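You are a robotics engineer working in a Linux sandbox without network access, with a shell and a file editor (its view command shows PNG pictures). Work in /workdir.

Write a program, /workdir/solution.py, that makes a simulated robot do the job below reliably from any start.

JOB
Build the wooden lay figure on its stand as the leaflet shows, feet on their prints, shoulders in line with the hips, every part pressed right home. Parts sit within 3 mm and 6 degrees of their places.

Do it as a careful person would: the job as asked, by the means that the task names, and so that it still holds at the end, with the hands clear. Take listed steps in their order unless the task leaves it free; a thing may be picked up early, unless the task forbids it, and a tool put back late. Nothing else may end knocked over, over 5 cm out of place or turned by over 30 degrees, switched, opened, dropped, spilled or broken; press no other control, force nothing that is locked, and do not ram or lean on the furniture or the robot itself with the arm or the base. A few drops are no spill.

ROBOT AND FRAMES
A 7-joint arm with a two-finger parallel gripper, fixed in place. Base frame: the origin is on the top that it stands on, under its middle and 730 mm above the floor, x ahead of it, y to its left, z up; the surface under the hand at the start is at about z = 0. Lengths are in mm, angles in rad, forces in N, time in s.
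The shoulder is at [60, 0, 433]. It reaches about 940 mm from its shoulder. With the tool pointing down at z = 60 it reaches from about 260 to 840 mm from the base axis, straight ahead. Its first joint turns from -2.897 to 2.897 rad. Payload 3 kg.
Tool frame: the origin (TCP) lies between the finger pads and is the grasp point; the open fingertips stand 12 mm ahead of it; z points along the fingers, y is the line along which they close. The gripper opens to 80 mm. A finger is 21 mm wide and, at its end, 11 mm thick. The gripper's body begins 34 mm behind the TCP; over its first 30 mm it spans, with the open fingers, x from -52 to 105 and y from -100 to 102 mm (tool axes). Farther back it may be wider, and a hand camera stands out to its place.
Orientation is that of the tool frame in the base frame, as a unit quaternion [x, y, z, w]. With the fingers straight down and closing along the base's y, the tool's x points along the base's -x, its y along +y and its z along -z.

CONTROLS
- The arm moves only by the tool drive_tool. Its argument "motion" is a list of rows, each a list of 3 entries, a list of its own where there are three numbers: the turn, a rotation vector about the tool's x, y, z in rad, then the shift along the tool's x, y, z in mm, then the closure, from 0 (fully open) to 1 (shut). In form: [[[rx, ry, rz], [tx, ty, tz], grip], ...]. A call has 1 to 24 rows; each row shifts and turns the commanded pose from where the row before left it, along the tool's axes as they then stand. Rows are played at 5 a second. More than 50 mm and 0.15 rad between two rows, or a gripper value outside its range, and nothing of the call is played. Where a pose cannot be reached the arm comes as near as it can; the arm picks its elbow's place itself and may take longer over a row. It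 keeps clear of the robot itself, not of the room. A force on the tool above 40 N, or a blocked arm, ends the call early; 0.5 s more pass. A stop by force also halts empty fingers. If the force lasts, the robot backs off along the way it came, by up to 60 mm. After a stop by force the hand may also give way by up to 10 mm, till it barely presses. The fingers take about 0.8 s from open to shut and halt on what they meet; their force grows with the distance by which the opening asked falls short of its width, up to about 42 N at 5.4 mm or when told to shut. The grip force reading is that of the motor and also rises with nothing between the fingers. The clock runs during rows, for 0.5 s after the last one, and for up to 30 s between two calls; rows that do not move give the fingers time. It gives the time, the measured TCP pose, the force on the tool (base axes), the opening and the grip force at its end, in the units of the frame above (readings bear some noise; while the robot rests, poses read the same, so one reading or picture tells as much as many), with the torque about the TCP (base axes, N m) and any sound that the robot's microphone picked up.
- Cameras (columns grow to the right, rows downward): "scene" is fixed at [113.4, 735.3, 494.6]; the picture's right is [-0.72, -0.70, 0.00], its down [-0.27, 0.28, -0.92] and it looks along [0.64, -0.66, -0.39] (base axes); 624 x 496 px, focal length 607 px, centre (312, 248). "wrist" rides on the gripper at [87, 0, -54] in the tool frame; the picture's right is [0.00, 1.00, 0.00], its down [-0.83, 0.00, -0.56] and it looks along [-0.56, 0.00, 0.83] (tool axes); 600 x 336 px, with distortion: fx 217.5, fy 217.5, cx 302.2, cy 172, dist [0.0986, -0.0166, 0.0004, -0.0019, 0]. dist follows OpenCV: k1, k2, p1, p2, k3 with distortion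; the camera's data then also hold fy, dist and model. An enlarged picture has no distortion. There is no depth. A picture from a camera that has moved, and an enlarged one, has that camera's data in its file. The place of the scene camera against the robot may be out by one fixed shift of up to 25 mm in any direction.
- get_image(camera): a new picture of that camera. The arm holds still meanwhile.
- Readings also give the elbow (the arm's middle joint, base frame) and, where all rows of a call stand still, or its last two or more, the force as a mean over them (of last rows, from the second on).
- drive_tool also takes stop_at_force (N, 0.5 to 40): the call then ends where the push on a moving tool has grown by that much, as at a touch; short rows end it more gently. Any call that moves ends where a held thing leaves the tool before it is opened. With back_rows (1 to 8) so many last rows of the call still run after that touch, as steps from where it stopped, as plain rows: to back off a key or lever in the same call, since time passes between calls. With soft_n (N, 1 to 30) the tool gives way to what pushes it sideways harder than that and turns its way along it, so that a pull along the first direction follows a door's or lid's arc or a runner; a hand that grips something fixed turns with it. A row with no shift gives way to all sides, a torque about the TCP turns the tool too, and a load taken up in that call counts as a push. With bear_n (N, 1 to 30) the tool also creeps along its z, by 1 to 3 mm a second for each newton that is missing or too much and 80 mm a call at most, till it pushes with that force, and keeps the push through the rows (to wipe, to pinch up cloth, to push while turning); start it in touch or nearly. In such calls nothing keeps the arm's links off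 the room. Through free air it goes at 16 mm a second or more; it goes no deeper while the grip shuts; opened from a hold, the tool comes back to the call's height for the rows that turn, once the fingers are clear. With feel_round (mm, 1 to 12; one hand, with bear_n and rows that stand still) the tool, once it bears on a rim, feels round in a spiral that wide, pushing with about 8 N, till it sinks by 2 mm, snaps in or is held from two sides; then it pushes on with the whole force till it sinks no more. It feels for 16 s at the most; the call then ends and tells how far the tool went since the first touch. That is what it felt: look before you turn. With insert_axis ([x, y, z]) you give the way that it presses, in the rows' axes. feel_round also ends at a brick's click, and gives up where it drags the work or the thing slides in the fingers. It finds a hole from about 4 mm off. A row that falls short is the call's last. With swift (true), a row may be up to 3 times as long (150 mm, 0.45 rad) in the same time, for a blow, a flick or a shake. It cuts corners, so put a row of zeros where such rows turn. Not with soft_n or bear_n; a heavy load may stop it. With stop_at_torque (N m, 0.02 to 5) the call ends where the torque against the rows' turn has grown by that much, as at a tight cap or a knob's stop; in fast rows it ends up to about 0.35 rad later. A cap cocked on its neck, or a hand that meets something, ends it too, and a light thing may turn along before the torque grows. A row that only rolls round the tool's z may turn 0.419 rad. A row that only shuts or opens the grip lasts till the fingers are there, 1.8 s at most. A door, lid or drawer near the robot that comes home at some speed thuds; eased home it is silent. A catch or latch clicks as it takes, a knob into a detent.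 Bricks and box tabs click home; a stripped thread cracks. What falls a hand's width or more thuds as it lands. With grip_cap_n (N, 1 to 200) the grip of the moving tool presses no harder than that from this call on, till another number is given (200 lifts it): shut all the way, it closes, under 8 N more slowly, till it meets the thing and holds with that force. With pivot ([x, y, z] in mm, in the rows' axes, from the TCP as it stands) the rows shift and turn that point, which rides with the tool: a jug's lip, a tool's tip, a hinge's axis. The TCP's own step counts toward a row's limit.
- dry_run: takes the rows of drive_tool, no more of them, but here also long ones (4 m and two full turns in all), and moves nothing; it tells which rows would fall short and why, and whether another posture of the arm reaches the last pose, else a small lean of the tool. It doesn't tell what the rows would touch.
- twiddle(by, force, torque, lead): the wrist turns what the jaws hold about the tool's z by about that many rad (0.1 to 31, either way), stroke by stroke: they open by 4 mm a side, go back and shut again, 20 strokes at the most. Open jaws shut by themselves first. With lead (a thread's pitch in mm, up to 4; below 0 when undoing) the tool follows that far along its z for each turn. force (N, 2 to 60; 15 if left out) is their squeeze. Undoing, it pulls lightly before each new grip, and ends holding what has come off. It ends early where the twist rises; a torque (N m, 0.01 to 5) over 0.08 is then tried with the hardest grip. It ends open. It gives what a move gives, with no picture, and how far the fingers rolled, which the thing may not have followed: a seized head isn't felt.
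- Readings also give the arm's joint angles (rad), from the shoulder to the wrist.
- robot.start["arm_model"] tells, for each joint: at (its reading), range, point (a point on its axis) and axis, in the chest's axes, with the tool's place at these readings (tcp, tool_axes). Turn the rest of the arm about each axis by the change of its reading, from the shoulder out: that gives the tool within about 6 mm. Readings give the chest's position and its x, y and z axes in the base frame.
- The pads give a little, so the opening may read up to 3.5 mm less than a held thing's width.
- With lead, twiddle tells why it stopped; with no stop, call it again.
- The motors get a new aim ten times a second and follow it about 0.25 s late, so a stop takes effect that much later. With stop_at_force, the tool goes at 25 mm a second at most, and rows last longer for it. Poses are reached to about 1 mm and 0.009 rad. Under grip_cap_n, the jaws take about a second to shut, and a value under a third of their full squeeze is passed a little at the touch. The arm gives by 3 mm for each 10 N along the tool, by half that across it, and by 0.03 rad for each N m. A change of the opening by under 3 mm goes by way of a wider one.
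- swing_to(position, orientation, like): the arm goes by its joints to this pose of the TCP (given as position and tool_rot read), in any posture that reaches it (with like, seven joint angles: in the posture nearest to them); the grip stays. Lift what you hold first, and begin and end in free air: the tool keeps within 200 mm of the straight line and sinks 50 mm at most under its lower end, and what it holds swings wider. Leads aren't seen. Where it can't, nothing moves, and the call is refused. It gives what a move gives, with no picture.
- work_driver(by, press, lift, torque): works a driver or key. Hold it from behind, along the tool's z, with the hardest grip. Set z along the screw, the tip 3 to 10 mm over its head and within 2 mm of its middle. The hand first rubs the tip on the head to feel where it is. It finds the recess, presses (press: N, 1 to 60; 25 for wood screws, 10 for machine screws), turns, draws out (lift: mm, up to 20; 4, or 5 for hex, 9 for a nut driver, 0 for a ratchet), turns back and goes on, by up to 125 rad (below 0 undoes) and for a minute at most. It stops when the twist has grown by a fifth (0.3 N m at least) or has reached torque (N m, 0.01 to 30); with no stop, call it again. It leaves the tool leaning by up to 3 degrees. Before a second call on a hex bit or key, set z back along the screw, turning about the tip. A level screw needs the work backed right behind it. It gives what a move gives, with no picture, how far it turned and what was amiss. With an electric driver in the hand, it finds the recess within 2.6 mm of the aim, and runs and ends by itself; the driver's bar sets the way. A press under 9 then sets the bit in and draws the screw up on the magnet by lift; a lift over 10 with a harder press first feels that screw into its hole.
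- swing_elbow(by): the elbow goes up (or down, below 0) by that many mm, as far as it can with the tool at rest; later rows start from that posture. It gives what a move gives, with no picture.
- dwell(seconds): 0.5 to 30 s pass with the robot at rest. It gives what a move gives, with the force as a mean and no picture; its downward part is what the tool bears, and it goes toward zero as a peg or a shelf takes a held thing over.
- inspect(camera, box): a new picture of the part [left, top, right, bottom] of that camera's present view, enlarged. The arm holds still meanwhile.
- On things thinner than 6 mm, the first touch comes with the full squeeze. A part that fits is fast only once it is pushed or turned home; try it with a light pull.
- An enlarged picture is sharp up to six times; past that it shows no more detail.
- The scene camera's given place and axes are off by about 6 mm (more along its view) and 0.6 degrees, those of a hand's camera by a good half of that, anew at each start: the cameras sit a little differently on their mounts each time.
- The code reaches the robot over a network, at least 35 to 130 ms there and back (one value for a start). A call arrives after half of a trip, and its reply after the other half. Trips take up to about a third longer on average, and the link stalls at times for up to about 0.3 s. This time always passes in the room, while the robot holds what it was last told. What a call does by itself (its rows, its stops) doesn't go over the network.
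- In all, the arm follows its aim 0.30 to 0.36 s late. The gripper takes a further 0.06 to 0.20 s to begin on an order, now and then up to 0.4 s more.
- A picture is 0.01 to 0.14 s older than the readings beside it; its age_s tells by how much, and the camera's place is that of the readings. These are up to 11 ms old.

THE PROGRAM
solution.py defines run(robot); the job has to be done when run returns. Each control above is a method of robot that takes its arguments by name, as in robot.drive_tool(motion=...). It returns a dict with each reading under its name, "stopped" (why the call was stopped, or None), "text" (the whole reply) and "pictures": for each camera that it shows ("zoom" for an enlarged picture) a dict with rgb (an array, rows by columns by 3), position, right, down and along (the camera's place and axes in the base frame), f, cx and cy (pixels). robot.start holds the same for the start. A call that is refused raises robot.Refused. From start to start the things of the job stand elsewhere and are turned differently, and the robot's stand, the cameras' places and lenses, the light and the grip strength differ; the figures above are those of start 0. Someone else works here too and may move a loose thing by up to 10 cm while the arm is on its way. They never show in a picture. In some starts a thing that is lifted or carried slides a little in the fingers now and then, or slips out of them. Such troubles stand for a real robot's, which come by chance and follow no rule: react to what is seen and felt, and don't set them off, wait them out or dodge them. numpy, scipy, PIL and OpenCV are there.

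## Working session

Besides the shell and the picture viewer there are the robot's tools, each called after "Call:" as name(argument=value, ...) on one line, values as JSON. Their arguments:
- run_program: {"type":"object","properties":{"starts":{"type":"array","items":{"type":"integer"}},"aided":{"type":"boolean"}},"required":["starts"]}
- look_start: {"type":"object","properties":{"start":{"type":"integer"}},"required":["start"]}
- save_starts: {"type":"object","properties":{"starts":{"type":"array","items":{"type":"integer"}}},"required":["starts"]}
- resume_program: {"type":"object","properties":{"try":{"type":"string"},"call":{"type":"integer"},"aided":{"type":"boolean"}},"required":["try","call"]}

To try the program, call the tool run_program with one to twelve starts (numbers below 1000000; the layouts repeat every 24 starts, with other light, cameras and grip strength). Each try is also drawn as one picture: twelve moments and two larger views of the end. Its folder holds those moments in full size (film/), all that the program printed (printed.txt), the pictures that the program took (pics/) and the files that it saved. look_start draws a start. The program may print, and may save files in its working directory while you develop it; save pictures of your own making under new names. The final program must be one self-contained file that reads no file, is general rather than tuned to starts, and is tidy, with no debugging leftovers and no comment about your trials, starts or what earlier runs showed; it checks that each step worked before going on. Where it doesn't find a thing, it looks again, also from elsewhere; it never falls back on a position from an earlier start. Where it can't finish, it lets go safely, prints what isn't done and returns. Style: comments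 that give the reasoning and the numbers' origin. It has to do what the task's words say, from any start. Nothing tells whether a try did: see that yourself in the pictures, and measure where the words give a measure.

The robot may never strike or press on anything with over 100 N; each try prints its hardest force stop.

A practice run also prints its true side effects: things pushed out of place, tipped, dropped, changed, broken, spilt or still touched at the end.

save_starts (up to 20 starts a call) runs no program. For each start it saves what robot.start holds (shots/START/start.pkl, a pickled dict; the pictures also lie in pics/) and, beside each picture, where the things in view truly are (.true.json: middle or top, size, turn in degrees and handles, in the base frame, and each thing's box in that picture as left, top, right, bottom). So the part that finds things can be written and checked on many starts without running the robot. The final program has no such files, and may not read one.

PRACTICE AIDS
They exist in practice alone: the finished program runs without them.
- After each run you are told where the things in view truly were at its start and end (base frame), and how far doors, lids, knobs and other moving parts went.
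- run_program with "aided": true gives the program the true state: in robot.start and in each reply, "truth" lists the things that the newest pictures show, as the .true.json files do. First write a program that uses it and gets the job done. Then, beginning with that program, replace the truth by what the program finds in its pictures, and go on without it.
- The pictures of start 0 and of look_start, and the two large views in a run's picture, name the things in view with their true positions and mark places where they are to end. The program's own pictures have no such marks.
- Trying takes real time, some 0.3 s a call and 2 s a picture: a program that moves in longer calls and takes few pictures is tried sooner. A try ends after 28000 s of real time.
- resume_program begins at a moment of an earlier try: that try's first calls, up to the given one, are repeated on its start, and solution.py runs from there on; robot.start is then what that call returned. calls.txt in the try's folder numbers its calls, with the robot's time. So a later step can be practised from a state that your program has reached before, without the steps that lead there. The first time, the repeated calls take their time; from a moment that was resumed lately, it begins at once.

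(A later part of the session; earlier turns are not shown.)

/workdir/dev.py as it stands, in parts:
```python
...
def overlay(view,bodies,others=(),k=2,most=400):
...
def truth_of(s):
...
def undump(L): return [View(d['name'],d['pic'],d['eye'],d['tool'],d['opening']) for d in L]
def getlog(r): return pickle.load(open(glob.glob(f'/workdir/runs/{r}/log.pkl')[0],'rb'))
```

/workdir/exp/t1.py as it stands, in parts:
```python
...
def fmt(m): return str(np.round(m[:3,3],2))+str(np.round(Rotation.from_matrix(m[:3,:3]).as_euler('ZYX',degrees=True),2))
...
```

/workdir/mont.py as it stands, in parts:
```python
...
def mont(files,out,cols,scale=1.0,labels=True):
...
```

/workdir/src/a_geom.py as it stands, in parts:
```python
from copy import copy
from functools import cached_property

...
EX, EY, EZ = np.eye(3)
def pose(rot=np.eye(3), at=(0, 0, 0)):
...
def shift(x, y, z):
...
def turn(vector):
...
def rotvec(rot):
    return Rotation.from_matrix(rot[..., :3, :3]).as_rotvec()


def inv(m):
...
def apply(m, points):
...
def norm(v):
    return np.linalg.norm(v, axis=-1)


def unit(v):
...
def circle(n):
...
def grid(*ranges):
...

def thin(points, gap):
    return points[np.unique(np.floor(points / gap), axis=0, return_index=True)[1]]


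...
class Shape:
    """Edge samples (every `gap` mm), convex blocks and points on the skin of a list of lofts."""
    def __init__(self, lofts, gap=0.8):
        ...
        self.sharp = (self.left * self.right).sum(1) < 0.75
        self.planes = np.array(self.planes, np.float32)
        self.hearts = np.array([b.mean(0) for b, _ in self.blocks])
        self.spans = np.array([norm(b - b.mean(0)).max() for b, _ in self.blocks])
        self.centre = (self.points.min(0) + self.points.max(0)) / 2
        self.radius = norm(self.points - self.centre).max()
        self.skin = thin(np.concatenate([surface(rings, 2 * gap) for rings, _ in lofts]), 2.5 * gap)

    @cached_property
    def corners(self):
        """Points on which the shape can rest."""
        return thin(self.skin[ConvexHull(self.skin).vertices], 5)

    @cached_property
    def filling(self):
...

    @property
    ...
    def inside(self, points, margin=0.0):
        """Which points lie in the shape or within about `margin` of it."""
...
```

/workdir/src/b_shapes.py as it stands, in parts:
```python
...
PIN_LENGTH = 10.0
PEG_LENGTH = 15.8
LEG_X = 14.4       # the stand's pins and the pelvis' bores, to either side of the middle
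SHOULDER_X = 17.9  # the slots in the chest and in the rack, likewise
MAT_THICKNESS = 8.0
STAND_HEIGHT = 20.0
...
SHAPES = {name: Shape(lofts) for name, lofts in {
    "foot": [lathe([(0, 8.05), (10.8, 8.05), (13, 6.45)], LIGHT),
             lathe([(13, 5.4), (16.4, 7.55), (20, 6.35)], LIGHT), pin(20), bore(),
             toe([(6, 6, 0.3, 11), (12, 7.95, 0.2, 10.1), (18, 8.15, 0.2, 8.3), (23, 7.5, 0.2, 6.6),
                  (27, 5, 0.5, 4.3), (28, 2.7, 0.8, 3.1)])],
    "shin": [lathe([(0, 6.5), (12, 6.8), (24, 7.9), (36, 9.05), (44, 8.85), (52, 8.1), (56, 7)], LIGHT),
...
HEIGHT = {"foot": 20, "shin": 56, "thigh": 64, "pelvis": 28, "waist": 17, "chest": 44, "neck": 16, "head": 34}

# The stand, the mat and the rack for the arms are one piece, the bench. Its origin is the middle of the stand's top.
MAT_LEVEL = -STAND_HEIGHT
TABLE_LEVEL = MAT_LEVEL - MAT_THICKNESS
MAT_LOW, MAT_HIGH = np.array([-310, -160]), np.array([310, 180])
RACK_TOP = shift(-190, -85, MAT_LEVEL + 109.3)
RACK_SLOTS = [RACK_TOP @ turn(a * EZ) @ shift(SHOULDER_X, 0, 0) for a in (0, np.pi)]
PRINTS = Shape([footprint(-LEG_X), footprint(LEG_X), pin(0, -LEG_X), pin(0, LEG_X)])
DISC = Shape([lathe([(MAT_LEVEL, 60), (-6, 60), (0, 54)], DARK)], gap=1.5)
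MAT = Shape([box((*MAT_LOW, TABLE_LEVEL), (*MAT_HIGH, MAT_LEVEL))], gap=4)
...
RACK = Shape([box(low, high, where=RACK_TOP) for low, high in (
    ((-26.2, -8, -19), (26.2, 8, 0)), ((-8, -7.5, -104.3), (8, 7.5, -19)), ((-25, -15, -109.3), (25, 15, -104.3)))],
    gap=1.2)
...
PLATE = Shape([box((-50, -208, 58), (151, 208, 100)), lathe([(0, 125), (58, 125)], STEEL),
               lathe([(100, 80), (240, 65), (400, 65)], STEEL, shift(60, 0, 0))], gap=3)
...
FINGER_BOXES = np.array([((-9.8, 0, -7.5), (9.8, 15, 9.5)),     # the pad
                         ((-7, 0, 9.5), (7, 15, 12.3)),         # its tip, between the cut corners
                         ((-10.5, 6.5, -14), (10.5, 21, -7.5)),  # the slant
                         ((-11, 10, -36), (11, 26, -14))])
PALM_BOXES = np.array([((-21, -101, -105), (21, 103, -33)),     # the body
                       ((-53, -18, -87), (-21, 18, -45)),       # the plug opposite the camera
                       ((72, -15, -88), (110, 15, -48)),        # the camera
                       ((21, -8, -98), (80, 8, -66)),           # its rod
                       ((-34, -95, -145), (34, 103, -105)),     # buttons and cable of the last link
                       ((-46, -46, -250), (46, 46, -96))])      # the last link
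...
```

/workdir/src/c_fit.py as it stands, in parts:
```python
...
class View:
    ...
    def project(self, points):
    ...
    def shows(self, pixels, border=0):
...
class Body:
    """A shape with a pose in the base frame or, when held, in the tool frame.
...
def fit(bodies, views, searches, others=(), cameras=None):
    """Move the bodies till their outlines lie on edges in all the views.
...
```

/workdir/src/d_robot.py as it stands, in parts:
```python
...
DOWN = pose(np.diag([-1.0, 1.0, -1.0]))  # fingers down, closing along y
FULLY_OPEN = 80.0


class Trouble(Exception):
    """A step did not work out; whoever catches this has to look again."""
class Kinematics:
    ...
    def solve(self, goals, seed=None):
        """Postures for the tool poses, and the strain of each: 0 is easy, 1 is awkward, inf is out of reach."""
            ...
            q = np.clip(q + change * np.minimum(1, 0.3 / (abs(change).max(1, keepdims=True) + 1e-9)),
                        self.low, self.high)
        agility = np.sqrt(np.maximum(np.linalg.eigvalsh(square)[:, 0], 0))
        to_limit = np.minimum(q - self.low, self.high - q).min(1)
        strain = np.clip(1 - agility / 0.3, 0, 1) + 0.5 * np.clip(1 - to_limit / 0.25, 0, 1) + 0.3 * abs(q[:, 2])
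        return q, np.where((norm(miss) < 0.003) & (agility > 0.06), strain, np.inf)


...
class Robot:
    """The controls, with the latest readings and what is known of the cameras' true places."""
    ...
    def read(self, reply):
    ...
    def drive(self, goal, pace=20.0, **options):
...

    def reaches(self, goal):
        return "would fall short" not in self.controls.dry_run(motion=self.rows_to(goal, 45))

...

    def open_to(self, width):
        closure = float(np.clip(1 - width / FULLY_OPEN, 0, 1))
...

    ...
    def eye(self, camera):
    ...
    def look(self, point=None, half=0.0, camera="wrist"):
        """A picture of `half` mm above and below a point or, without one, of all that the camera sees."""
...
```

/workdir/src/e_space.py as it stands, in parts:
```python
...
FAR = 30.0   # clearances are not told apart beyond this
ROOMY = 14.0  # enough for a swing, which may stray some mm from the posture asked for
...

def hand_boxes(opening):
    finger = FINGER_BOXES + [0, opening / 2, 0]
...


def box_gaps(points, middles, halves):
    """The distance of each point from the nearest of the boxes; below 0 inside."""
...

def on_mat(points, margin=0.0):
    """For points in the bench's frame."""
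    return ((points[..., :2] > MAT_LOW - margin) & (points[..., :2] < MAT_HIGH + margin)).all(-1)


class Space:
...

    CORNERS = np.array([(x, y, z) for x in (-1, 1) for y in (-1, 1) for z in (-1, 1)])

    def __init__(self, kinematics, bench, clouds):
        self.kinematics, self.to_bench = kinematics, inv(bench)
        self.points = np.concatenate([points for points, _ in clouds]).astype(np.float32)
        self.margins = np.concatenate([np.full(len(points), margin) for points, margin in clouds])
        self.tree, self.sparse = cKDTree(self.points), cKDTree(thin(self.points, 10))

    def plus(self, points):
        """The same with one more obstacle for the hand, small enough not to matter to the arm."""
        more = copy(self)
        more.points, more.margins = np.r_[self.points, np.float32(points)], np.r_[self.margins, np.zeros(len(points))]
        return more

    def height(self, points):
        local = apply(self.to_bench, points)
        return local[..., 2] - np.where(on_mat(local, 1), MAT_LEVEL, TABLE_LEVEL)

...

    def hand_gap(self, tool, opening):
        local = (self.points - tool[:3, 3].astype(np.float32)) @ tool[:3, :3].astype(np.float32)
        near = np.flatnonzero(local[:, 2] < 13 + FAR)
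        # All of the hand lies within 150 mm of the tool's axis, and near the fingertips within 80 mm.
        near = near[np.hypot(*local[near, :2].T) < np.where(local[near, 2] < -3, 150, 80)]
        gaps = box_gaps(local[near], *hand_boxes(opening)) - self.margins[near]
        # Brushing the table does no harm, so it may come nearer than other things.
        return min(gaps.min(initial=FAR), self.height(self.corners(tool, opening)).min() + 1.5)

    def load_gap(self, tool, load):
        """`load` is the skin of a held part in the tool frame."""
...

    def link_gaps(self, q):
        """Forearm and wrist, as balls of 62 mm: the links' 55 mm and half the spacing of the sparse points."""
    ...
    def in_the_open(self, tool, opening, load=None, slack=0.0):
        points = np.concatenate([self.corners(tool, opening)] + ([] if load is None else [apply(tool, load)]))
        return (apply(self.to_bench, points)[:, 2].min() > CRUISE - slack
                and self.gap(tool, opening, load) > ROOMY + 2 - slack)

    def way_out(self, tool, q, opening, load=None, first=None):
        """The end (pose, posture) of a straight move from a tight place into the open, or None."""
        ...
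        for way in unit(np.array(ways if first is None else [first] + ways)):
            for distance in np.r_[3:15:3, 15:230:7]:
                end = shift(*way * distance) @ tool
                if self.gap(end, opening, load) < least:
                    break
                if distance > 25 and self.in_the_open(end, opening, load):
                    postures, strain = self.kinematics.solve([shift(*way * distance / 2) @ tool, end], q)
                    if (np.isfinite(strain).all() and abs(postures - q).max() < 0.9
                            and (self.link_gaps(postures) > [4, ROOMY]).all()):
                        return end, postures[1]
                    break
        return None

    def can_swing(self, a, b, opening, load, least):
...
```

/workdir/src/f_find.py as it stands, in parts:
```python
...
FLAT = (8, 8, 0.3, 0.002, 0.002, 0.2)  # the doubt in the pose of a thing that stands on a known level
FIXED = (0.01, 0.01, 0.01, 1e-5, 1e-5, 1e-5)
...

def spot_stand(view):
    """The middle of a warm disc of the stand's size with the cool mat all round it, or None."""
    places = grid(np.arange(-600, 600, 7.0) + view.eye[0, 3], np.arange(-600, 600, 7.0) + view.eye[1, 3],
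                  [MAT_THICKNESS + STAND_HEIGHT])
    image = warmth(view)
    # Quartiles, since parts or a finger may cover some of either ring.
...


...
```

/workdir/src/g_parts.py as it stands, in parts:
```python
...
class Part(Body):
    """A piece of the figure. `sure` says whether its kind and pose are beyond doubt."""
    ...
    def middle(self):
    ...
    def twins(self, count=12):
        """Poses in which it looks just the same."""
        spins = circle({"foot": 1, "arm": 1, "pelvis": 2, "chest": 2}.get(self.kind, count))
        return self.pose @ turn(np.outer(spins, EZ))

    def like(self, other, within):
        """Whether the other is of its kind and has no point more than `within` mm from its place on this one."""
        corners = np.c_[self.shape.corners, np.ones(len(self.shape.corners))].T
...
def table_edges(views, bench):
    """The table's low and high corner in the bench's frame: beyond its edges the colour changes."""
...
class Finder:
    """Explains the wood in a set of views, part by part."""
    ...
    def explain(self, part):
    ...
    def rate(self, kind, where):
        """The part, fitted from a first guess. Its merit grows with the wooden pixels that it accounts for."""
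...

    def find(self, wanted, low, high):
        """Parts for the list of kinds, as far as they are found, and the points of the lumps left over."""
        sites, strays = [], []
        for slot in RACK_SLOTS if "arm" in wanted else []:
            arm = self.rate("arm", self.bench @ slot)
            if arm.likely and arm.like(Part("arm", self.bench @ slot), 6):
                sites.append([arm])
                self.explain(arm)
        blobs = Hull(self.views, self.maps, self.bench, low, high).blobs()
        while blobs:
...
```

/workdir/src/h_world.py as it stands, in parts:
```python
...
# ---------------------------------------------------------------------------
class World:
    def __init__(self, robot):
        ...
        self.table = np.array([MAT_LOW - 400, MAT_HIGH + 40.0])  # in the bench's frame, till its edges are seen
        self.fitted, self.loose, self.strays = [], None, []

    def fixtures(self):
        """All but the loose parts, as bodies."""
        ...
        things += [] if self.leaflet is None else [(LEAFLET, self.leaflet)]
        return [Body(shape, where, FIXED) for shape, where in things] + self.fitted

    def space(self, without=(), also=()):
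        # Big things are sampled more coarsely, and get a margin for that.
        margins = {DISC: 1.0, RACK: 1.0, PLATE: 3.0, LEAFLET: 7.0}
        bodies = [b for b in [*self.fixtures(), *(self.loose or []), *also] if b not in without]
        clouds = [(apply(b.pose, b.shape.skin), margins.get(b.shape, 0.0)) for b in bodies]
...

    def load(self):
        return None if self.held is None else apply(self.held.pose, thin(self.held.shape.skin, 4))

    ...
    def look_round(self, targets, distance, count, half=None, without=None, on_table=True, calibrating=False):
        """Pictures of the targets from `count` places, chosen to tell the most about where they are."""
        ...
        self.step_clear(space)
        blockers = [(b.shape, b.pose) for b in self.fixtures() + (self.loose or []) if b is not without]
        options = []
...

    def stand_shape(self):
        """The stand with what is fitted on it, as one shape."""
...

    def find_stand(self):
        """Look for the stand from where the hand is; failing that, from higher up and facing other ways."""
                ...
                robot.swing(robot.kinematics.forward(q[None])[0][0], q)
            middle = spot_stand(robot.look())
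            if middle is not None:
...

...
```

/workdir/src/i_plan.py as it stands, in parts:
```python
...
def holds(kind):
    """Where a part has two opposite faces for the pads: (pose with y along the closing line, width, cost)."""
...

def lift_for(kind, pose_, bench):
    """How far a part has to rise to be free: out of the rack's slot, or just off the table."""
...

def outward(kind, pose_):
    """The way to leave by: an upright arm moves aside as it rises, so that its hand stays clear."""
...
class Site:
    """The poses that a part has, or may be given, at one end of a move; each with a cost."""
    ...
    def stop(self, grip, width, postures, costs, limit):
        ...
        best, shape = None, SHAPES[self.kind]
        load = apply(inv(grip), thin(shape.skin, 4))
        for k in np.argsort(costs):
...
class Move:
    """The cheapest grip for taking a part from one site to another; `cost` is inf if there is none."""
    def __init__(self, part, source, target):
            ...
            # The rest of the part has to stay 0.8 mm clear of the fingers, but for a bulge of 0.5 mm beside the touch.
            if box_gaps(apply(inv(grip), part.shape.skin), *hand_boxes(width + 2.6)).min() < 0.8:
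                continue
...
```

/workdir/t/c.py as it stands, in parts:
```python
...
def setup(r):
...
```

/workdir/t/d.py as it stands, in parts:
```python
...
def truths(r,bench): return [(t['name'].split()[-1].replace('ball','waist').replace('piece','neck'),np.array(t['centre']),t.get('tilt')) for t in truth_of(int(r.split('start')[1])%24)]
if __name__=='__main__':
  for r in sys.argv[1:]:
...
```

```bash
cd /workdir && python3 - <<'E'
s=open('src/d_robot.py').read()
a=s.index('    def reaches(self'); b=s.index('    def open_to')
s=s[:a]+'''    def feel_to(self, goal, pace=5.0):
        """A straight move among things, which stops at a touch."""
        if not self.drive(goal, pace, stop_at_force=TOUCH):
            raise Trouble(f"a move was stopped ({self.stopped})")

    def settle(self, goal, point, within=0.35):
        """A move ends up to 1 mm off. The readings show that, so shift by what a point of the tool still lacks."""
        for _ in range(4):
            left = apply(goal, point) - apply(self.tool, point)
            if norm(left) < within:
                break
            self.feel_to(shift(*left) @ self.tool)

'''+s[b:]
s=s.replace('''FULLY_OPEN = 80.0
''','''FULLY_OPEN = 80.0
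TOUCH = 8.0  # N: well above the readings' noise, and too little to shift the mat
''')
open('src/d_robot.py','w').write(s)

s=open('src/g_parts.py').read()
s=s.replace('''    def find(self, wanted, low, high):
        """Parts for the list of kinds, as far as they are found, and the points of the lumps left over."""
        sites, strays = [], []
        for slot in RACK_SLOTS if "arm" in wanted else []:
            arm = self.rate("arm", self.bench @ slot)
            if arm.likely and arm.like(Part("arm", self.bench @ slot), 6):
                sites.append([arm])
                self.explain(arm)
''','''    def find(self, wanted, expected, low, high):
        """Parts for the list of kinds, as far as they are found, and the points of the lumps left over."""
        sites, strays = [], []
        for guess in expected:  # these need no search if they are still there
            part = self.rate(guess.kind, guess.pose)
            if part.likely and part.support > 0.5 and part.like(guess, 6):
                sites.append([part])
                self.explain(part)
''')
s=s.replace('''        spins = circle({"foot": 1, "arm": 1, "pelvis": 2, "chest": 2}.get(self.kind, count))
        return self.pose @ turn(np.outer(spins, EZ))
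''','''        spins = circle({"foot": 1, "arm": 1, "pelvis": 2, "chest": 2}.get(self.kind, count))
        if len(spins) == count:  # a round part: begin with its y level, as fingers would close on it
            spins = spins + np.arctan2(self.pose[2, 1], self.pose[2, 0])
        return self.pose @ turn(np.outer(spins, EZ))
''')
s=s.replace('''def spot_stand(view):''','''def spot_stand(view):''')
open('src/g_parts.py','w').write(s)

s=open('src/f_find.py').read()
s=s.replace('''def spot_stand(view):
    """The middle of a warm disc of the stand's size with the cool mat all round it, or None."""
    places = grid(np.arange(-600, 600, 7.0) + view.eye[0, 3], np.arange(-600, 600, 7.0) + view.eye[1, 3],
                  [MAT_THICKNESS + STAND_HEIGHT])
''','''def spot_stand(view, around, span):
    """The middle of a warm disc of the stand's size with the cool mat all round it, or None."""
    places = grid(np.arange(-span, span, 7.0) + around[0], np.arange(-span, span, 7.0) + around[1], [-TABLE_LEVEL])
''')
open('src/f_find.py','w').write(s)

s=open('src/h_world.py').read()
s=s.replace("middle = spot_stand(robot.look())","middle = spot_stand(robot.look(), robot.tool[:3, 3], 650)")
s=s.replace('''        self.fitted, self.loose, self.strays = [], None, []
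''','''        self.built = []  # (kind, place on the stand) of the parts that are home
        self.loose, self.strays, self.scene_aligned = None, [], False
''')
s=s.replace('''        return [Body(shape, where, FIXED) for shape, where in things] + self.fitted
''','''        return [Body(shape, where, FIXED) for shape, where in things] + [
            Part(kind, self.bench @ place) for kind, place in self.built]
''')
s=s.replace("def space(self, without=(), also=()):","def space(self, without=()):")
s=s.replace("[*self.fixtures(), *(self.loose or []), *also] if","self.fixtures() + (self.loose or []) if")
a=s.index('    def stand_shape'); b=s.index('    def find_stand')
s=s[:a]+'''    def figure(self, doubt):
        """The stand and what is built on it, as one body."""
        return Body(figure_shape(tuple((kind, place.tobytes()) for kind, place in self.built)), self.bench, doubt)

'''+s[b:]
s+='''
    def wanted(self):
        """The kinds of the parts that should be lying about."""
        kinds = [kind for kind, places in STEPS for _ in places]
        for kind in [kind for kind, _ in self.built] + ([self.held.kind] if self.held else []):
            kinds.remove(kind)
        return kinds

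    def survey(self):
        """Find all the loose parts: from all round, then from nearby where in doubt."""
        wanted = self.wanted()
        for reach in (45, 160):  # how far beyond the mat to search
            low, high = np.maximum(MAT_LOW - reach, self.table[0]), np.minimum(MAT_HIGH + reach, self.table[1])
            targets = apply(self.bench, grid(*map(np.arange, low, high, (40, 40)), [TABLE_LEVEL + 20]))
            covered = [b.shape.inside(apply(inv(b.pose), targets), 5) for b in self.fixtures()]
            views = self.look_round(targets[~np.any(covered, 0)], 280, 10)
            self.check_bench(views)
            self.table = table_edges(views, self.bench)
            region = np.r_[low - 60, TABLE_LEVEL - 3], np.r_[high + 60, RACK_TOP[2, 3]]
            self.identify(views, wanted, region)
            doubts = [part.middle() for part in self.loose if not part.sure]
            if len(self.loose) < len(wanted):
                doubts += [points.mean(0) for points in self.strays[:4]]
            for point in doubts:
                views += self.look_round(point[None], 200, 3, half=60)
            if doubts:
                self.identify(views, wanted, region)
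            if len(self.loose) == len(wanted):
                return

    def identify(self, views, wanted, region):
        expected = [part for part in self.loose or [] if part.sure and part.kind != "arm"]
        expected += [Part("arm", self.bench @ slot) for slot in RACK_SLOTS if "arm" in wanted]
        finder = Finder(views, self.bench, self.table, self.fixtures(), self.chance)
        self.loose, self.strays = finder.find(wanted, expected, *region)

    def check_bench(self, views):
        """The bench is loose too; find it anew if it is no longer where it was."""
        figure = self.figure(FLAT)
        fit([figure], views, (5, 2.5), self.fixtures()[1:3])
        if figure.support < 0.4 or norm((figure.pose - self.bench)[:3, 3]) > 2:
            raise Trouble("the bench has moved")

    def align_scene(self):
        """Find the scene camera's true place from the things that the wrist camera has measured."""
        robot = self.robot
        views = [robot.look(camera="scene"), robot.look(self.bench[:3, 3], 130, "scene")]
        seen = spot_stand(views[0], self.bench[:3, 3], 110)
        if seen is None:
            return
        for view in views:
            view.eye = shift(*self.bench[:3, 3] - seen) @ view.eye
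        things = [self.figure(FIXED), Body(MAT, self.bench, FIXED), Body(RACK, self.bench, FIXED)]
        things += [Part(part.kind, part.pose, (0.4, 0.4, 0.4, 1e-5, 1e-5, 1e-5)) for part in self.loose if part.sure]
        fit(things, views, (14, 9, 6, 4, 2.5, 1.5), cameras={"scene": (25, 25, 25, 0.015, 0.015, 0.015)})
        self.scene_aligned = np.median([thing.support for thing in things if thing.seen > 20] or [0]) > 0.45
        if self.scene_aligned:
            robot.scene_eye = views[0].eye

    def close_views(self, point, half):
        """Enlarged pictures from where the hand is, and from the side if the scene camera can be trusted."""
        cameras = ["wrist", "scene"] if self.scene_aligned else ["wrist"]
        return [self.robot.look(point, half, camera) for camera in cameras]
'''
s=s.replace('''class World:''','''@cache
def figure_shape(built):
    lofts = [(apply(np.frombuffer(place).reshape(4, 4), rings), stuff)
             for kind, place in built for rings, stuff in SHAPES[kind].lofts]
    return Shape(PRINTS.lofts + DISC.lofts + lofts)


class World:''')
open('src/h_world.py','w').write(s)
s=open('src/a_geom.py').read()
s=s.replace("import cached_property","import cache, cached_property")
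open('src/a_geom.py','w').write(s)
s=open('src/b_shapes.py').read()
s=s.replace('''
# The stand, the mat and the rack''','''

def leaflet_steps():
    """The leaflet's steps 2 to 10: each a kind of part and its places on the stand."""
    z = 0
    for kind in ("foot", "shin", "thigh", "pelvis", "waist", "chest", "arm", "neck", "head"):
        if kind == "arm":
            yield kind, [shift(0, 0, z) @ turn(a * EZ) @ shift(SHOULDER_X, 0, 0) for a in circle(2)]
        else:
            yield kind, [shift(x, 0, z) for x in ((-LEG_X, LEG_X) if kind in ("foot", "shin", "thigh") else (0,))]
            z += HEIGHT[kind]


STEPS = list(leaflet_steps())

# The stand, the mat and the rack''')
open('src/b_shapes.py','w').write(s)

s=open('src/i_plan.py').read()
a=s.index('def lift_for'); b=s.index('def outward')
s=s[:a]+s[b:]
s+='''

def source_of(world, part):
    racked = part.kind == "arm" and apply(inv(world.bench), part.pose[:3, 3])[2] > RACK_TOP[2, 3] - 10
    return Site(world, part.kind, part.twins(24), lift=PEG_LENGTH + 5 if racked else 5, without=[part])


def hover_height(kind):
    """With its bore or peg 4 mm clear of the figure."""
    return (PEG_LENGTH if kind == "arm" else PIN_LENGTH) + 4


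def homes_of(world, part, homes):
    places = np.concatenate([Part(part.kind, world.bench @ home).twins(24) for home in homes])
    return Site(world, part.kind, places, lift=hover_height(part.kind), without=[part])
'''
open('src/i_plan.py','w').write(s)
E
cat > t/cache.py <<'E'
from t.d import *
for r in sys.argv[1:]:
    D,V,bench,fx=setup(r); table=table_edges(V,bench)
    F=Finder(V,bench,table,fx,np.random.default_rng(0))
    P,S=F.find(KIT,[Part('arm',bench@s) for s in RACK_SLOTS],(-420,-230,TABLE_LEVEL-3),(420,240,100))
    pickle.dump([(p.kind,p.pose) for p in P],open('t/parts%d.pkl'%(int(r.split('start')[1])%24),'wb'))
E
export OMP_NUM_THREADS=1; (./py t/cache.py 012_start26 012_start47 013_start25 013_start28 013_start31 > /tmp/o1 2>&1 & ./py t/cache.py 013_start32 013_start33 013_start38 013_start39 013_start41 >/tmp/o2 2>&1; wait); cat /tmp/o1 /tmp/o2
cat > t/sim.py <<'E'
from dev import *
import os
class C: pass
def offline(L):
    c=C(); c.start=pickle.load(open(f'shots/{L}/start.pkl','rb')); c.start.setdefault('stopped',None); c.start.setdefault('text','')
    w=World(Robot(c)); T=truth_of(L); nm=lambda t:t['name'].split()[-1].replace('ball','waist').replace('piece','neck')
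    st=[t for t in T if nm(t)=='stand'][0]; w.bench=shift(*st['centre'][:2],28)@turn(np.radians(st['yaw']-180)*EZ)
    lf=[t for t in T if nm(t)=='leaflet'][0]; w.leaflet=shift(*lf['centre'][:2],0)@turn(np.radians(lf['yaw']-180)*EZ)@shift(0,96.5,0)
    w.table=np.array([[-710,-480],[440,220.]])
    if os.path.exists(f't/parts{L}.pkl'): w.loose=[Part(k,p) for k,p in pickle.load(open(f't/parts{L}.pkl','rb'))]
    else:
        w.loose=[]
        for t in T:
            k=nm(t)
            if k not in SHAPES: continue
            if k=='arm':
                if t['tilt']<10: w.loose.append(Part(k,min((w.bench@s for s in RACK_SLOTS),key=lambda p:norm(p[:3,3]-t['centre']))))
                else: w.loose.append(Part(k,shift(*t['centre'])@turn(np.radians(t['yaw'])*EZ)@turn(np.pi/2*EX)@shift(*-SHAPES[k].centre)))
            else: w.loose.append(Part(k,shift(*t['centre'])@turn(np.radians(t['yaw']-180)*EZ)@shift(*-SHAPES[k].centre)))
    return w
def desc(m):
    if not np.isfinite(m.cost): return 'NONE'
    tl=lambda s:np.degrees(np.arccos(-s.tool[2,2]))
    return '%.1f w%.0f c%d,%d t%d>%d'%(m.cost,m.width,m.contact[0],m.contact[2],tl(m.take),tl(m.leave))
if __name__=='__main__':
  for L in map(int,sys.argv[1:]):
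    w=offline(L); o=[]; t0=time.time()
    for kind,homes in STEPS:
        homes=list(homes)
        while homes:
            P=[p for p in w.loose if p.kind==kind]
            if not P: o.append(kind+' missing'); w.built.append((kind,homes.pop())); continue
            t=time.time(); M=[Move(p,source_of(w,p),homes_of(w,p,homes)) for p in P]; m=max(M,key=lambda m:m.cost)
            if m.cost>2.5: o.append('%s@%s %s (%.0fs)'%(kind,np.round(m.part.middle()[:2]).astype(int),desc(m),time.time()-t))
            k=0 if m.cost==np.inf else int(np.argmin([norm((w.bench@h-m.leave.place)[:3,3]) for h in homes]))
            w.built.append((kind,homes.pop(k))); w.loose.remove(m.part)
    print(L,'%.0fs'%(time.time()-t0),' | '.join(o),flush=True)
E
timeout 500 ./py t/sim.py 0 1
```

```text
0 190s head@[872 150] NONE (1s)Traceback (most recent call last):
  File "/workdir/t/sim.py", line 27, in <module>
    w=offline(L); o=[]; t0=time.time()
  File "/workdir/t/sim.py", line 8, in offline
    lf=[t for t in T if nm(t)=='leaflet'][0]; w.leaflet=shift(*lf['centre'][:2],0)@turn(np.radians(lf['yaw']-180)*EZ)@shift(0,96.5,0)
       ~~~~~~~~~~~~~~~~~~~~~~~~~~~~~~~~~~^^^
IndexError: list index out of range
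```

```bash
cd /workdir && sed -i "s/lf=\[t for t in T if nm(t)=='leaflet'\]\[0\]; w.leaflet=/lf=([t for t in T if nm(t)=='leaflet']+[dict(centre=[st['centre'][0],st['centre'][1]-301],yaw=180)])[0]; w.leaflet=/" t/sim.py && export OMP_NUM_THREADS=1 && timeout 550 ./py -m cProfile -s tottime t/sim.py 0 | head -30
```

```text
0 200s head@[872 150] NONE (1s)
         7639252 function calls (7621392 primitive calls) in 202.415 seconds

   Ordered by: internal time

   ncalls  tottime  percall  cumtime  percall filename:lineno(function)
   203452   64.341    0.000   64.341    0.000 {method 'reduce' of 'numpy.ufunc' objects}
    11085   32.253    0.003  138.508    0.012 e_:54(hand_gap)
    11703   27.456    0.002   98.256    0.008 e_:18(box_gaps)
    16034   13.587    0.001   17.301    0.001 d_:28(forward)
    15734    6.568    0.000    7.224    0.000 _linalg.py:1689(svd)
    14502    6.355    0.000   22.925    0.002 _linalg.py:2623(norm)
      437    5.629    0.013   49.241    0.113 d_:49(solve)
    15732    5.098    0.000   17.767    0.001 a_:31(rotvec)
    25088    2.406    0.000    5.057    0.000 e_:12(hand_boxes)
      867    2.038    0.002    2.038    0.002 {method 'argsort' of 'numpy.ndarray' objects}
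    84873    2.035    0.000    2.035    0.000 {built-in method builtins.abs}
     2352    1.800    0.001    2.573    0.001 e_:63(load_gap)
    15732    1.723    0.000    2.392    0.000 _linalg.py:382(solve)
    15732    1.651    0.000    3.067    0.000 numeric.py:2373(isclose)
      302    1.649    0.005    2.218    0.007 e_:69(link_gaps)
    15871    1.427    0.000    3.575    0.000 numeric.py:1556(cross)
    34877    1.301    0.000    1.325    0.000 a_:39(apply)
   159778    1.286    0.000    1.754    0.000 _twodim_base_impl.py:176(eye)
    32438    1.263    0.000    1.376    0.000 shape_base.py:380(stack)
    23495    1.213    0.000    1.528    0.000 _index_tricks_impl.py:344(__getitem__)
    25482    0.954    0.000    2.148    0.000 _methods.py:117(_mean)
    15732    0.800    0.000    1.074    0.000 _linalg.py:2380(det)
    11085    0.775    0.000    0.775    0.000 {method 'nonzero' of 'numpy.ndarray' objects}
    97186    0.739    0.000    1.045    0.000 numeric.py:1420(normalize_axis_tuple)
```

```bash
cd /workdir && python3 - <<'E'
s=open('src/a_geom.py').read()
s=s.replace('''    return Rotation.from_matrix(rot[..., :3, :3]).as_rotvec()
''','''    """For turns of less than half a round."""
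    sine = (rot[..., [2, 0, 1], [1, 2, 0]] - rot[..., [1, 2, 0], [2, 0, 1]]) / 2
    cosine = (rot[..., 0, 0] + rot[..., 1, 1] + rot[..., 2, 2] - 1) / 2
    return unit(sine) * np.arctan2(norm(sine), cosine)[..., None]
''')
s=s.replace('''    return np.linalg.norm(v, axis=-1)
''','''    return np.sqrt(np.einsum("...i,...i", v, v))
''')
s=s.replace('''def thin(points, gap):''','''def thin(points, gap):''')
s=s.replace('''    @cached_property
    def filling(self):''','''    @cached_property
    def sparse_skin(self):
        return thin(self.skin, 4)

    @cached_property
    def filling(self):''')
open('src/a_geom.py','w').write(s)
s=open('src/e_space.py').read()
a=s.index('def hand_boxes'); b=s.index('def on_mat')
s=s[:a]+'''def box_gaps(x, y, z, boxes):
    """The distance of each point from the nearest of the boxes; 0 inside."""
    squares = 0
    for along, (low, high) in zip((x, y, z), boxes.T.astype(np.float32)):
        squares = squares + np.maximum(np.maximum(low[:, None] - along, along - high[:, None]), 0) ** 2
    return np.sqrt(squares.min(0))


def gaps_to_hand(x, y, z, opening):
    """For points in the tool frame."""
    return np.minimum(box_gaps(x, abs(y) - np.float32(opening / 2), z, FINGER_BOXES), box_gaps(x, y, z, PALM_BOXES))


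@cache
def hand_corners(opening):
    finger = FINGER_BOXES + [0, opening / 2, 0]
    return np.concatenate([grid(*corners.T) for corners in (*finger, *finger * [1, -1, 1], *PALM_BOXES)])


'''+s[b:]
s=s.replace('''    CORNERS = np.array([(x, y, z) for x in (-1, 1) for y in (-1, 1) for z in (-1, 1)])

''','')
a=s.index('    def corners('); b=s.index('    def load_gap')
s=s[:a]+'''    def hand_gap(self, tool, opening):
        back = inv(tool).astype(np.float32)
        x, y, z = back[:3, :3] @ self.points.T + back[:3, 3:]
        # All of the hand lies within 120 mm of the tool's axis, and near the fingertips within 70 mm.
        near = np.flatnonzero((z < 13 + FAR) & (x * x + y * y < np.where(z < -3, 120 + FAR, 70 + FAR) ** 2))
        gaps = gaps_to_hand(x[near], y[near], z[near], opening) - self.margins[near]
        # Brushing the table does no harm, so it may come nearer than other things.
        return min(gaps.min(initial=FAR), self.height(apply(tool, hand_corners(opening))).min() + 1.5)

'''+s[b:]
s=s.replace('''        points = np.concatenate([self.corners(tool, opening)] + ([] if load is None else [apply(tool, load)]))
        return (apply(self.to_bench, points)[:, 2].min()''','''        points = np.concatenate([hand_corners(opening)] + ([] if load is None else [load]))
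        return (apply(self.to_bench @ tool, points)[:, 2].min()''')
s=s.replace('''    return ((points[..., :2] > MAT_LOW - margin) & (points[..., :2] < MAT_HIGH + margin)).all(-1)''','''    within = (points[..., :2] > MAT_LOW - margin) & (points[..., :2] < MAT_HIGH + margin)
    return within[..., 0] & within[..., 1]''')
open('src/e_space.py','w').write(s)
s=open('src/i_plan.py').read()
s=s.replace("box_gaps(apply(inv(grip), part.shape.skin), *hand_boxes(width + 2.6)).min()","gaps_to_hand(*apply(inv(grip), part.shape.skin).T, width + 2.6).min()")
s=s.replace("thin(shape.skin, 4)","shape.sparse_skin")
open('src/i_plan.py','w').write(s)
s=open('src/h_world.py').read()
s=s.replace("thin(self.held.shape.skin, 4)","self.held.shape.sparse_skin")
open('src/h_world.py','w').write(s)
s=open('src/d_robot.py').read()
s=s.replace('''                        self.low, self.high)
        agility''','''                        self.low, self.high)
            if seed is not None and abs(miss).max() < 1e-4:
                break
        agility''')
open('src/d_robot.py','w').write(s)
E
export OMP_NUM_THREADS=1 && timeout 550 ./py -m cProfile -s tottime t/sim.py 0 | head -20; ./py -c "
from t.sim import *
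w=offline(0); p=[p for p in w.loose if p.kind=='head'][0]; K=w.robot.kinematics
for t in (12,24,35,45,57):
  tools=p.twins(24)@holds('head')[0][0]@turn(np.radians(t)*EY); q,s=K.solve(tools); print(t,np.sort(s)[:4],end=' ')
  tools=p.twins(24)@holds('head')[0][0]@turn(-np.radians(t)*EY); q,s=K.solve(tools); print(np.sort(s)[:4])
"
```

```text
0 43s head@[872 150] NONE (0s)
         2697227 function calls (2679366 primitive calls) in 45.511 seconds

   Ordered by: internal time

   ncalls  tottime  percall  cumtime  percall filename:lineno(function)
    11085    9.417    0.001   20.613    0.002 e_:56(hand_gap)
     2904    6.770    0.002    7.842    0.003 d_:28(forward)
    23406    6.246    0.000    6.893    0.000 e_:12(box_gaps)
      437    2.492    0.006   13.467    0.031 d_:49(solve)
     2352    1.746    0.001    2.409    0.001 e_:65(load_gap)
      302    1.693    0.006    2.221    0.007 e_:71(link_gaps)
      467    1.579    0.003    1.579    0.003 {method 'argsort' of 'numpy.ndarray' objects}
     2602    1.090    0.000    1.262    0.000 _linalg.py:382(solve)
    75009    1.071    0.000    1.071    0.000 {method 'reduce' of 'numpy.ufunc' objects}
    31381    0.975    0.000    0.995    0.000 a_:42(apply)
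    12149    0.745    0.000    1.357    0.000 _linalg.py:557(inv)
    13773    0.632    0.000    0.632    0.000 e_:31(on_mat)
    11085    0.515    0.000    0.515    0.000 {method 'nonzero' of 'numpy.ndarray' objects}
     6472    0.488    0.000    0.514    0.000 shape_base.py:380(stack)
12 [inf inf inf inf] [inf inf inf inf]
24 [0.65 0.74 1.   1.  ] [0.65 0.73 0.74 0.98]
35 [0.37 0.49 0.65 1.01] [0.37 0.48 0.49 0.64]
45 [0.44 0.63 0.75 0.9 ] [0.44 0.62 0.63 0.75]
57 [0.96 1.    inf  inf] [0.97 1.1   inf  inf]
```

```bash
cd /workdir && python3 - <<'E'
s=open('src/e_space.py').read()
a=s.index('    def __init__(self, kinematics'); b=s.index('    def height')
s=s[:a]+'''    def __init__(self, kinematics, bench, clouds):
        self.kinematics, self.to_bench = kinematics, inv(bench)
        points = np.concatenate([points for points, _ in clouds])
        self.columns = np.ascontiguousarray(points.T, np.float32)
        self.margins = np.concatenate([np.full(len(points), margin) for points, margin in clouds])
        self.tree, self.sparse = cKDTree(points), cKDTree(thin(points, 10))

    def plus(self, points):
        """The same with one more obstacle for the hand, too small to matter to the arm."""
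        more = copy(self)
        more.columns = np.hstack([self.columns, np.float32(points.T)])
        more.margins = np.r_[self.margins, np.zeros(len(points))]
        return more

'''+s[b:]
s=s.replace("self.points.T + back[:3, 3:]","self.columns + back[:3, 3:]")
s=s.replace("np.where(z < -3, 120 + FAR, 70 + FAR) ** 2))","np.where(z < -3, *np.float32([120 + FAR, 70 + FAR]) ** 2)))")
s=s.replace('''            for distance in np.r_[3:15:3, 15:230:7]:
                end = shift(*way * distance) @ tool
                if self.gap(end, opening, load) < least:
                    break
                if distance > 25 and self.in_the_open(end, opening, load):
''','''            distance = 3
            while distance < 240:
                end = shift(*way * distance) @ tool
                gap = self.gap(end, opening, load)
                if gap < least:
                    break
                if distance > 25 and gap > ROOMY and self.in_the_open(end, opening, load):
''')
s=s.replace('''                        return end, postures[1]
                    break
''','''                        return end, postures[1]
                    break
                distance += np.clip(gap - least, min(distance, 7), 15)
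''')
open('src/e_space.py','w').write(s)
s=open('src/a_geom.py').read()
s=s.replace('''    return points[np.unique(np.floor(points / gap), axis=0, return_index=True)[1]]''','''    """One point for each cube of that size."""
    return points[np.unique(np.floor(points / gap) @ [1, 4096, 4096 ** 2], return_index=True)[1]]''')
open('src/a_geom.py','w').write(s)
E
export OMP_NUM_THREADS=1; (timeout 570 ./py t/sim.py $(seq 0 2 23) > /tmp/o1 2>&1 & timeout 570 ./py t/sim.py $(seq 1 2 23) >/tmp/o2 2>&1; wait); cat /tmp/o1 /tmp/o2 | sort -n
```

```text
       ~~~~~~~~~~~~~~~~~~~~~~~~~~~~~~~~^^^
       ~~~~~~~~~~~~~~~~~~~~~~~~~~~~~~~~^^^
    st=[t for t in T if nm(t)=='stand'][0]; w.bench=shift(*st['centre'][:2],28)@turn(np.radians(st['yaw']-180)*EZ)
    st=[t for t in T if nm(t)=='stand'][0]; w.bench=shift(*st['centre'][:2],28)@turn(np.radians(st['yaw']-180)*EZ)
    w=offline(L); o=[]; t0=time.time()
    w=offline(L); o=[]; t0=time.time()
  File "/workdir/t/sim.py", line 27, in <module>
  File "/workdir/t/sim.py", line 27, in <module>
  File "/workdir/t/sim.py", line 7, in offline
  File "/workdir/t/sim.py", line 7, in offline
0 30s head@[872 150] NONE (0s)
IndexError: list index out of range
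IndexError: list index out of range
Traceback (most recent call last):
Traceback (most recent call last):
1 22s foot@[441 596] 3.8 w15 c-6,11 t56>34 (2s) | chest@[310 120] 6.1 w5 c-6,10 t69>70 (4s) | neck@[351  53] NONE (4s)
2 40s pelvis@[251 114] 4.0 w5 c-6,8 t23>45 (20s) | arm@[423 204] NONE (4s)
3 39s arm@[ 276 -114] 5.9 w13 c-6,10 t32>61 (3s)
4 25s arm@[275 275] NONE (2s)
6 29s neck@[244  54] NONE (13s)
8 21s arm@[240 128] NONE (5s) | neck@[197 104] NONE (1s)
10 25s arm@[494 -24] 4.9 w13 c0,8 t0>89 (4s) | head@[858 183] NONE (0s)
12 20s head@[537 675] NONE (0s)
14 18s chest@[241  16] NONE (0s)
```

```bash
cd /workdir && python3 - <<'E'
s=open('t/sim.py').read()
s=s.replace("st=[t for t in T if nm(t)=='stand'][0];","st=([t for t in T if nm(t)=='stand']+[dict(t,centre=apply(shift(*t['centre'])@turn(np.radians(t['yaw']-180)*EZ),[0,-10,0])) for t in T if nm(t)=='mat'])[0];")
s=s.replace("dict(centre=[st['centre'][0],st['centre'][1]-301],yaw=180)","dict(centre=apply(w.bench,[0,-301,0]),yaw=st['yaw'])")
s=s.replace("if __name__",'''def advance(w,kind):
    for k,homes in STEPS:
        if k==kind: break
        w.built+=[(k,h) for h in homes]; w.loose=[p for p in w.loose if p.kind!=k]
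def topview(w,extra=(),k=.62):
    sp=w.space(); P=sp.columns.T; im=np.zeros((int(1150*k),int(950*k),3),np.uint8)
    f=lambda p:np.clip(np.c_[(p[:,0]-50)*k,(750-p[:,1])*k].astype(int),0,[im.shape[1]-1,im.shape[0]-1])
    P=P[np.argsort(P[:,2])]; c=cv2.applyColorMap(np.clip(P[:,2]*.8+30,0,255).astype(np.uint8)[:,None],cv2.COLORMAP_TURBO)[:,0]
    u=f(P); im[u[:,1],u[:,0]]=c
    for p in w.loose: cv2.putText(im,p.kind,tuple((f(p.middle()[None])[0]+[8,-8]).tolist()),0,.4,(255,255,255))
    for e in extra:
        for q in f(e): cv2.circle(im,tuple(q.tolist()),1,(255,0,255))
    return im
if __name__''')
open('t/sim.py','w').write(s)
E
cat > t/g.py <<'E'
from t.sim import *
ims=[]
for L,kind in ((1,'chest'),(2,'arm'),(4,'arm'),(6,'neck'),(8,'arm'),(14,'chest')):
    w=offline(L); advance(w,kind); ims.append(topview(w))
mont(ims,'v/a.jpg',3,1)
E
./py t/g.py
```

```text
(no output)
```

View /workdir/v/a.jpg

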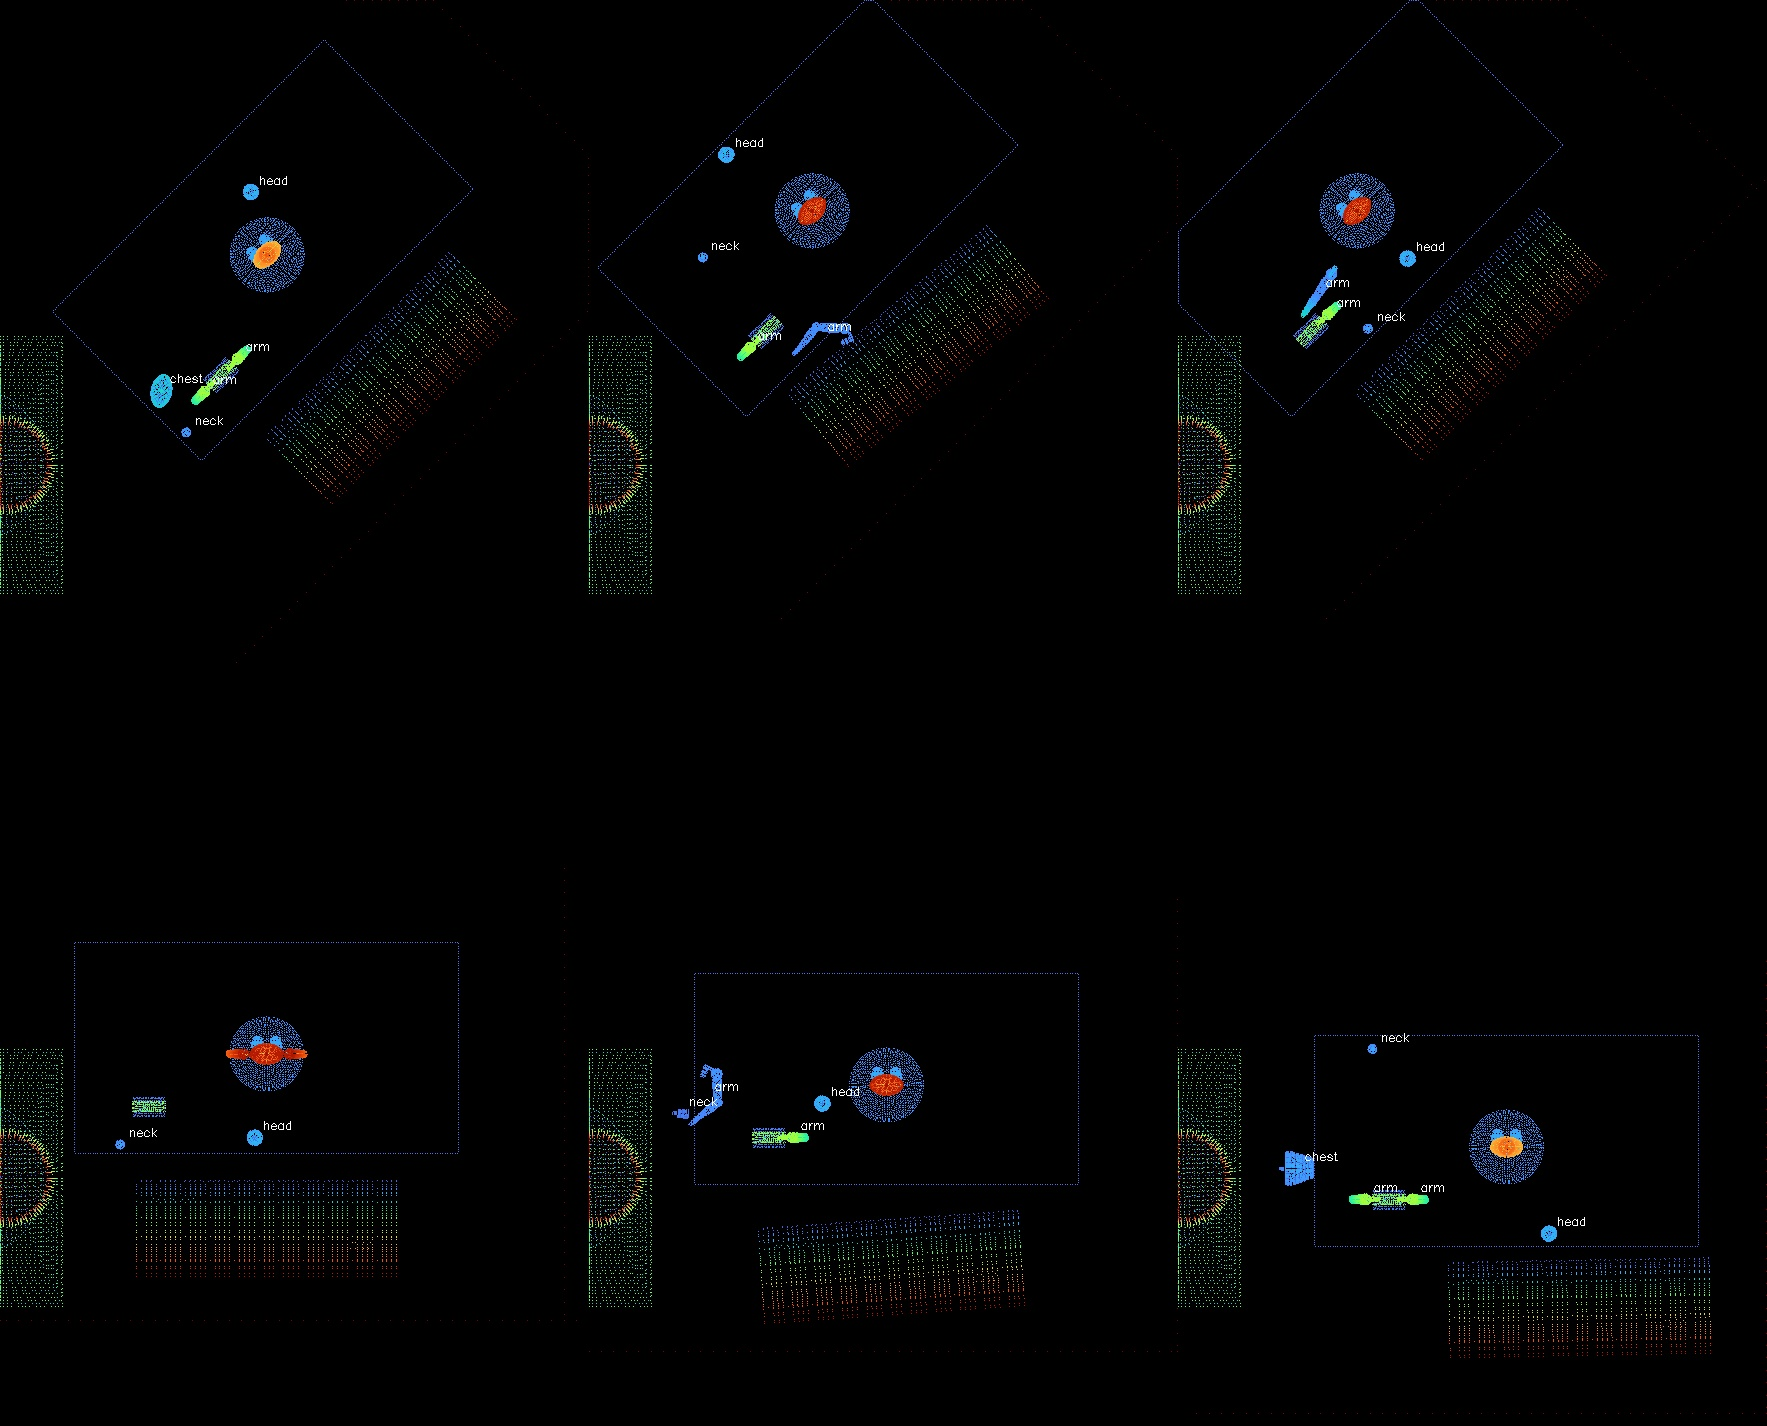

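```bash
cd /workdir && cat > t/h.py <<'E'
from t.sim import *
def why(L,kind,near):
    w=offline(L); advance(w,kind); p=min((p for p in w.loose if p.kind==kind),key=lambda p:norm(p.middle()[:2]-near)); K=w.robot.kinematics
    S=source_of(w,p); print(L,kind,fmt(p.pose))
    for fr,width,c in holds(kind)[:2] if kind!='arm' else holds(kind)[2:14:3]:
      for t in (0,12,24,35,45,57,70,90,-12,-24,-35,-45,-57,-70,-90):
        G=fr@turn(np.radians(t)*EY)@shift(0,0,-8.5); tools=S.places@G; tools=tools[(tools[:,2,2]<-.3)&(abs(tools[:,2,1])<.55)]
        if not len(tools): continue
        q,s=K.solve(tools); ok=np.isfinite(s); lg=S.space.link_gaps(q); hg=np.array([S.space.hand_gap(x,width+8) for x in tools])
        good=ok&(lg>5)&(hg>2.5); wo=sum(S.space.way_out(x,qq,width+8) is not None for x,qq in zip(tools[good],q[good]))
        if (hg>2.5).any(): print('  w%d t%d: n%d ik%d link%d hand%d all%d out%d'%(width,t,len(tools),ok.sum(),(ok&(lg>5)).sum(),(hg>2.5).sum(),good.sum(),wo),end=';')
      print()
if __name__=='__main__':
    K=offline(0).robot.kinematics; print(K.low,K.high); print(K.points, K.zero)
    why(1,'neck',(351,53)); why(6,'neck',(244,54)); why(14,'chest',(241,16)); why(8,'arm',(240,128))
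E
./py t/h.py
```

```text
[-2.76 -1.63 -2.76  0.2  -2.76 -0.48 -3.55] [2.76 1.63 2.76 2.94 2.76 3.02 1.98]
[[ 60.    0.1 433.1]
 [ 60.    0.1 433.1]
 [ -5.5 -11.7 742.1]
 [ 73.2   5.8 759.4]
 [390.3  73.7 537.7]
 [390.3  73.7 537.7]
 [476.4  91.8 430.7]] [ 0.18 -0.21  0.04  2.59  0.01  0.76  0.21]
1 neck [350.64  52.53   8.97][-18.2    0.42  -0.03]
  w13 t0: n24 ik24 link24 hand15 all15 out15;  w13 t12: n24 ik16 link16 hand13 all9 out9;  w13 t24: n24 ik16 link16 hand9 all5 out5;  w13 t35: n24 ik18 link18 hand12 all6 out6;  w13 t45: n24 ik20 link17 hand12 all8 out8;  w13 t57: n24 ik22 link14 hand6 all6 out6;  w13 t-12: n24 ik16 link16 hand13 all7 out7;  w13 t-24: n24 ik16 link16 hand11 all5 out5;  w13 t-35: n24 ik16 link16 hand11 all6 out6;
  w5 t0: n24 ik24 link24 hand15 all15 out15;  w5 t12: n24 ik16 link16 hand15 all11 out11;  w5 t24: n24 ik16 link16 hand11 all5 out5;  w5 t35: n24 ik18 link18 hand12 all6 out6;  w5 t45: n24 ik20 link18 hand12 all8 out8;  w5 t57: n24 ik22 link14 hand7 all6 out6;  w5 t-12: n24 ik16 link16 hand15 all9 out9;  w5 t-24: n24 ik16 link16 hand11 all5 out5;  w5 t-35: n24 ik15 link15 hand11 all6 out6;
6 neck [244.    54.     8.02][28.  0.  0.]
  w13 t12: n24 ik0 link0 hand1 all0 out0;
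  w5 t12: n24 ik0 link0 hand1 all0 out0;
14 chest [267.6   16.04  18.3 ][-89.08   0.55  93.32]

  w54 t-90: n1 ik0 link0 hand1 all0 out0;
8 arm [239.3  177.53  16.83][-24.88  -2.93 -86.84]
```

```bash
cd /workdir && cat > t/i.py <<'E'
from t.c import *
C=[]
for r in RUNS:
    D=getlog(r)
    for v in undump(D['looks'][2]+D['looks'][1]):
        p=apply(inv(v.eye),PLATE.skin); ok=(p[:,2]>50)&v.shows(v.project(PLATE.skin))&(PLATE.skin[:,0]>100)
        C.append((ok.sum()/norm(v.eye[:3,3]-[150,0,80]),v))
C.sort(key=lambda c:-c[0]); V=[v for _,v in C[:24]]; pickle.dump(V and [dict(name=v.name,pic=dict(rgb=v.rgb,f=v.f,cx=v.middle[0]+.5,cy=v.middle[1]+.5),eye=v.eye,tool=v.tool,opening=v.opening) for v in V],open('t/plate.pkl','wb'))
ims=[]
for v in V[:12:2]:
    v.rgb=(255*(v.rgb/255.)**.5).astype(np.uint8); ims.append(overlay(v,[Body(PLATE,np.eye(4))],k=1.5,most=700))
mont(ims,'v/a.jpg',2,1)
E
./py t/i.py
```

```text
(no output)
```

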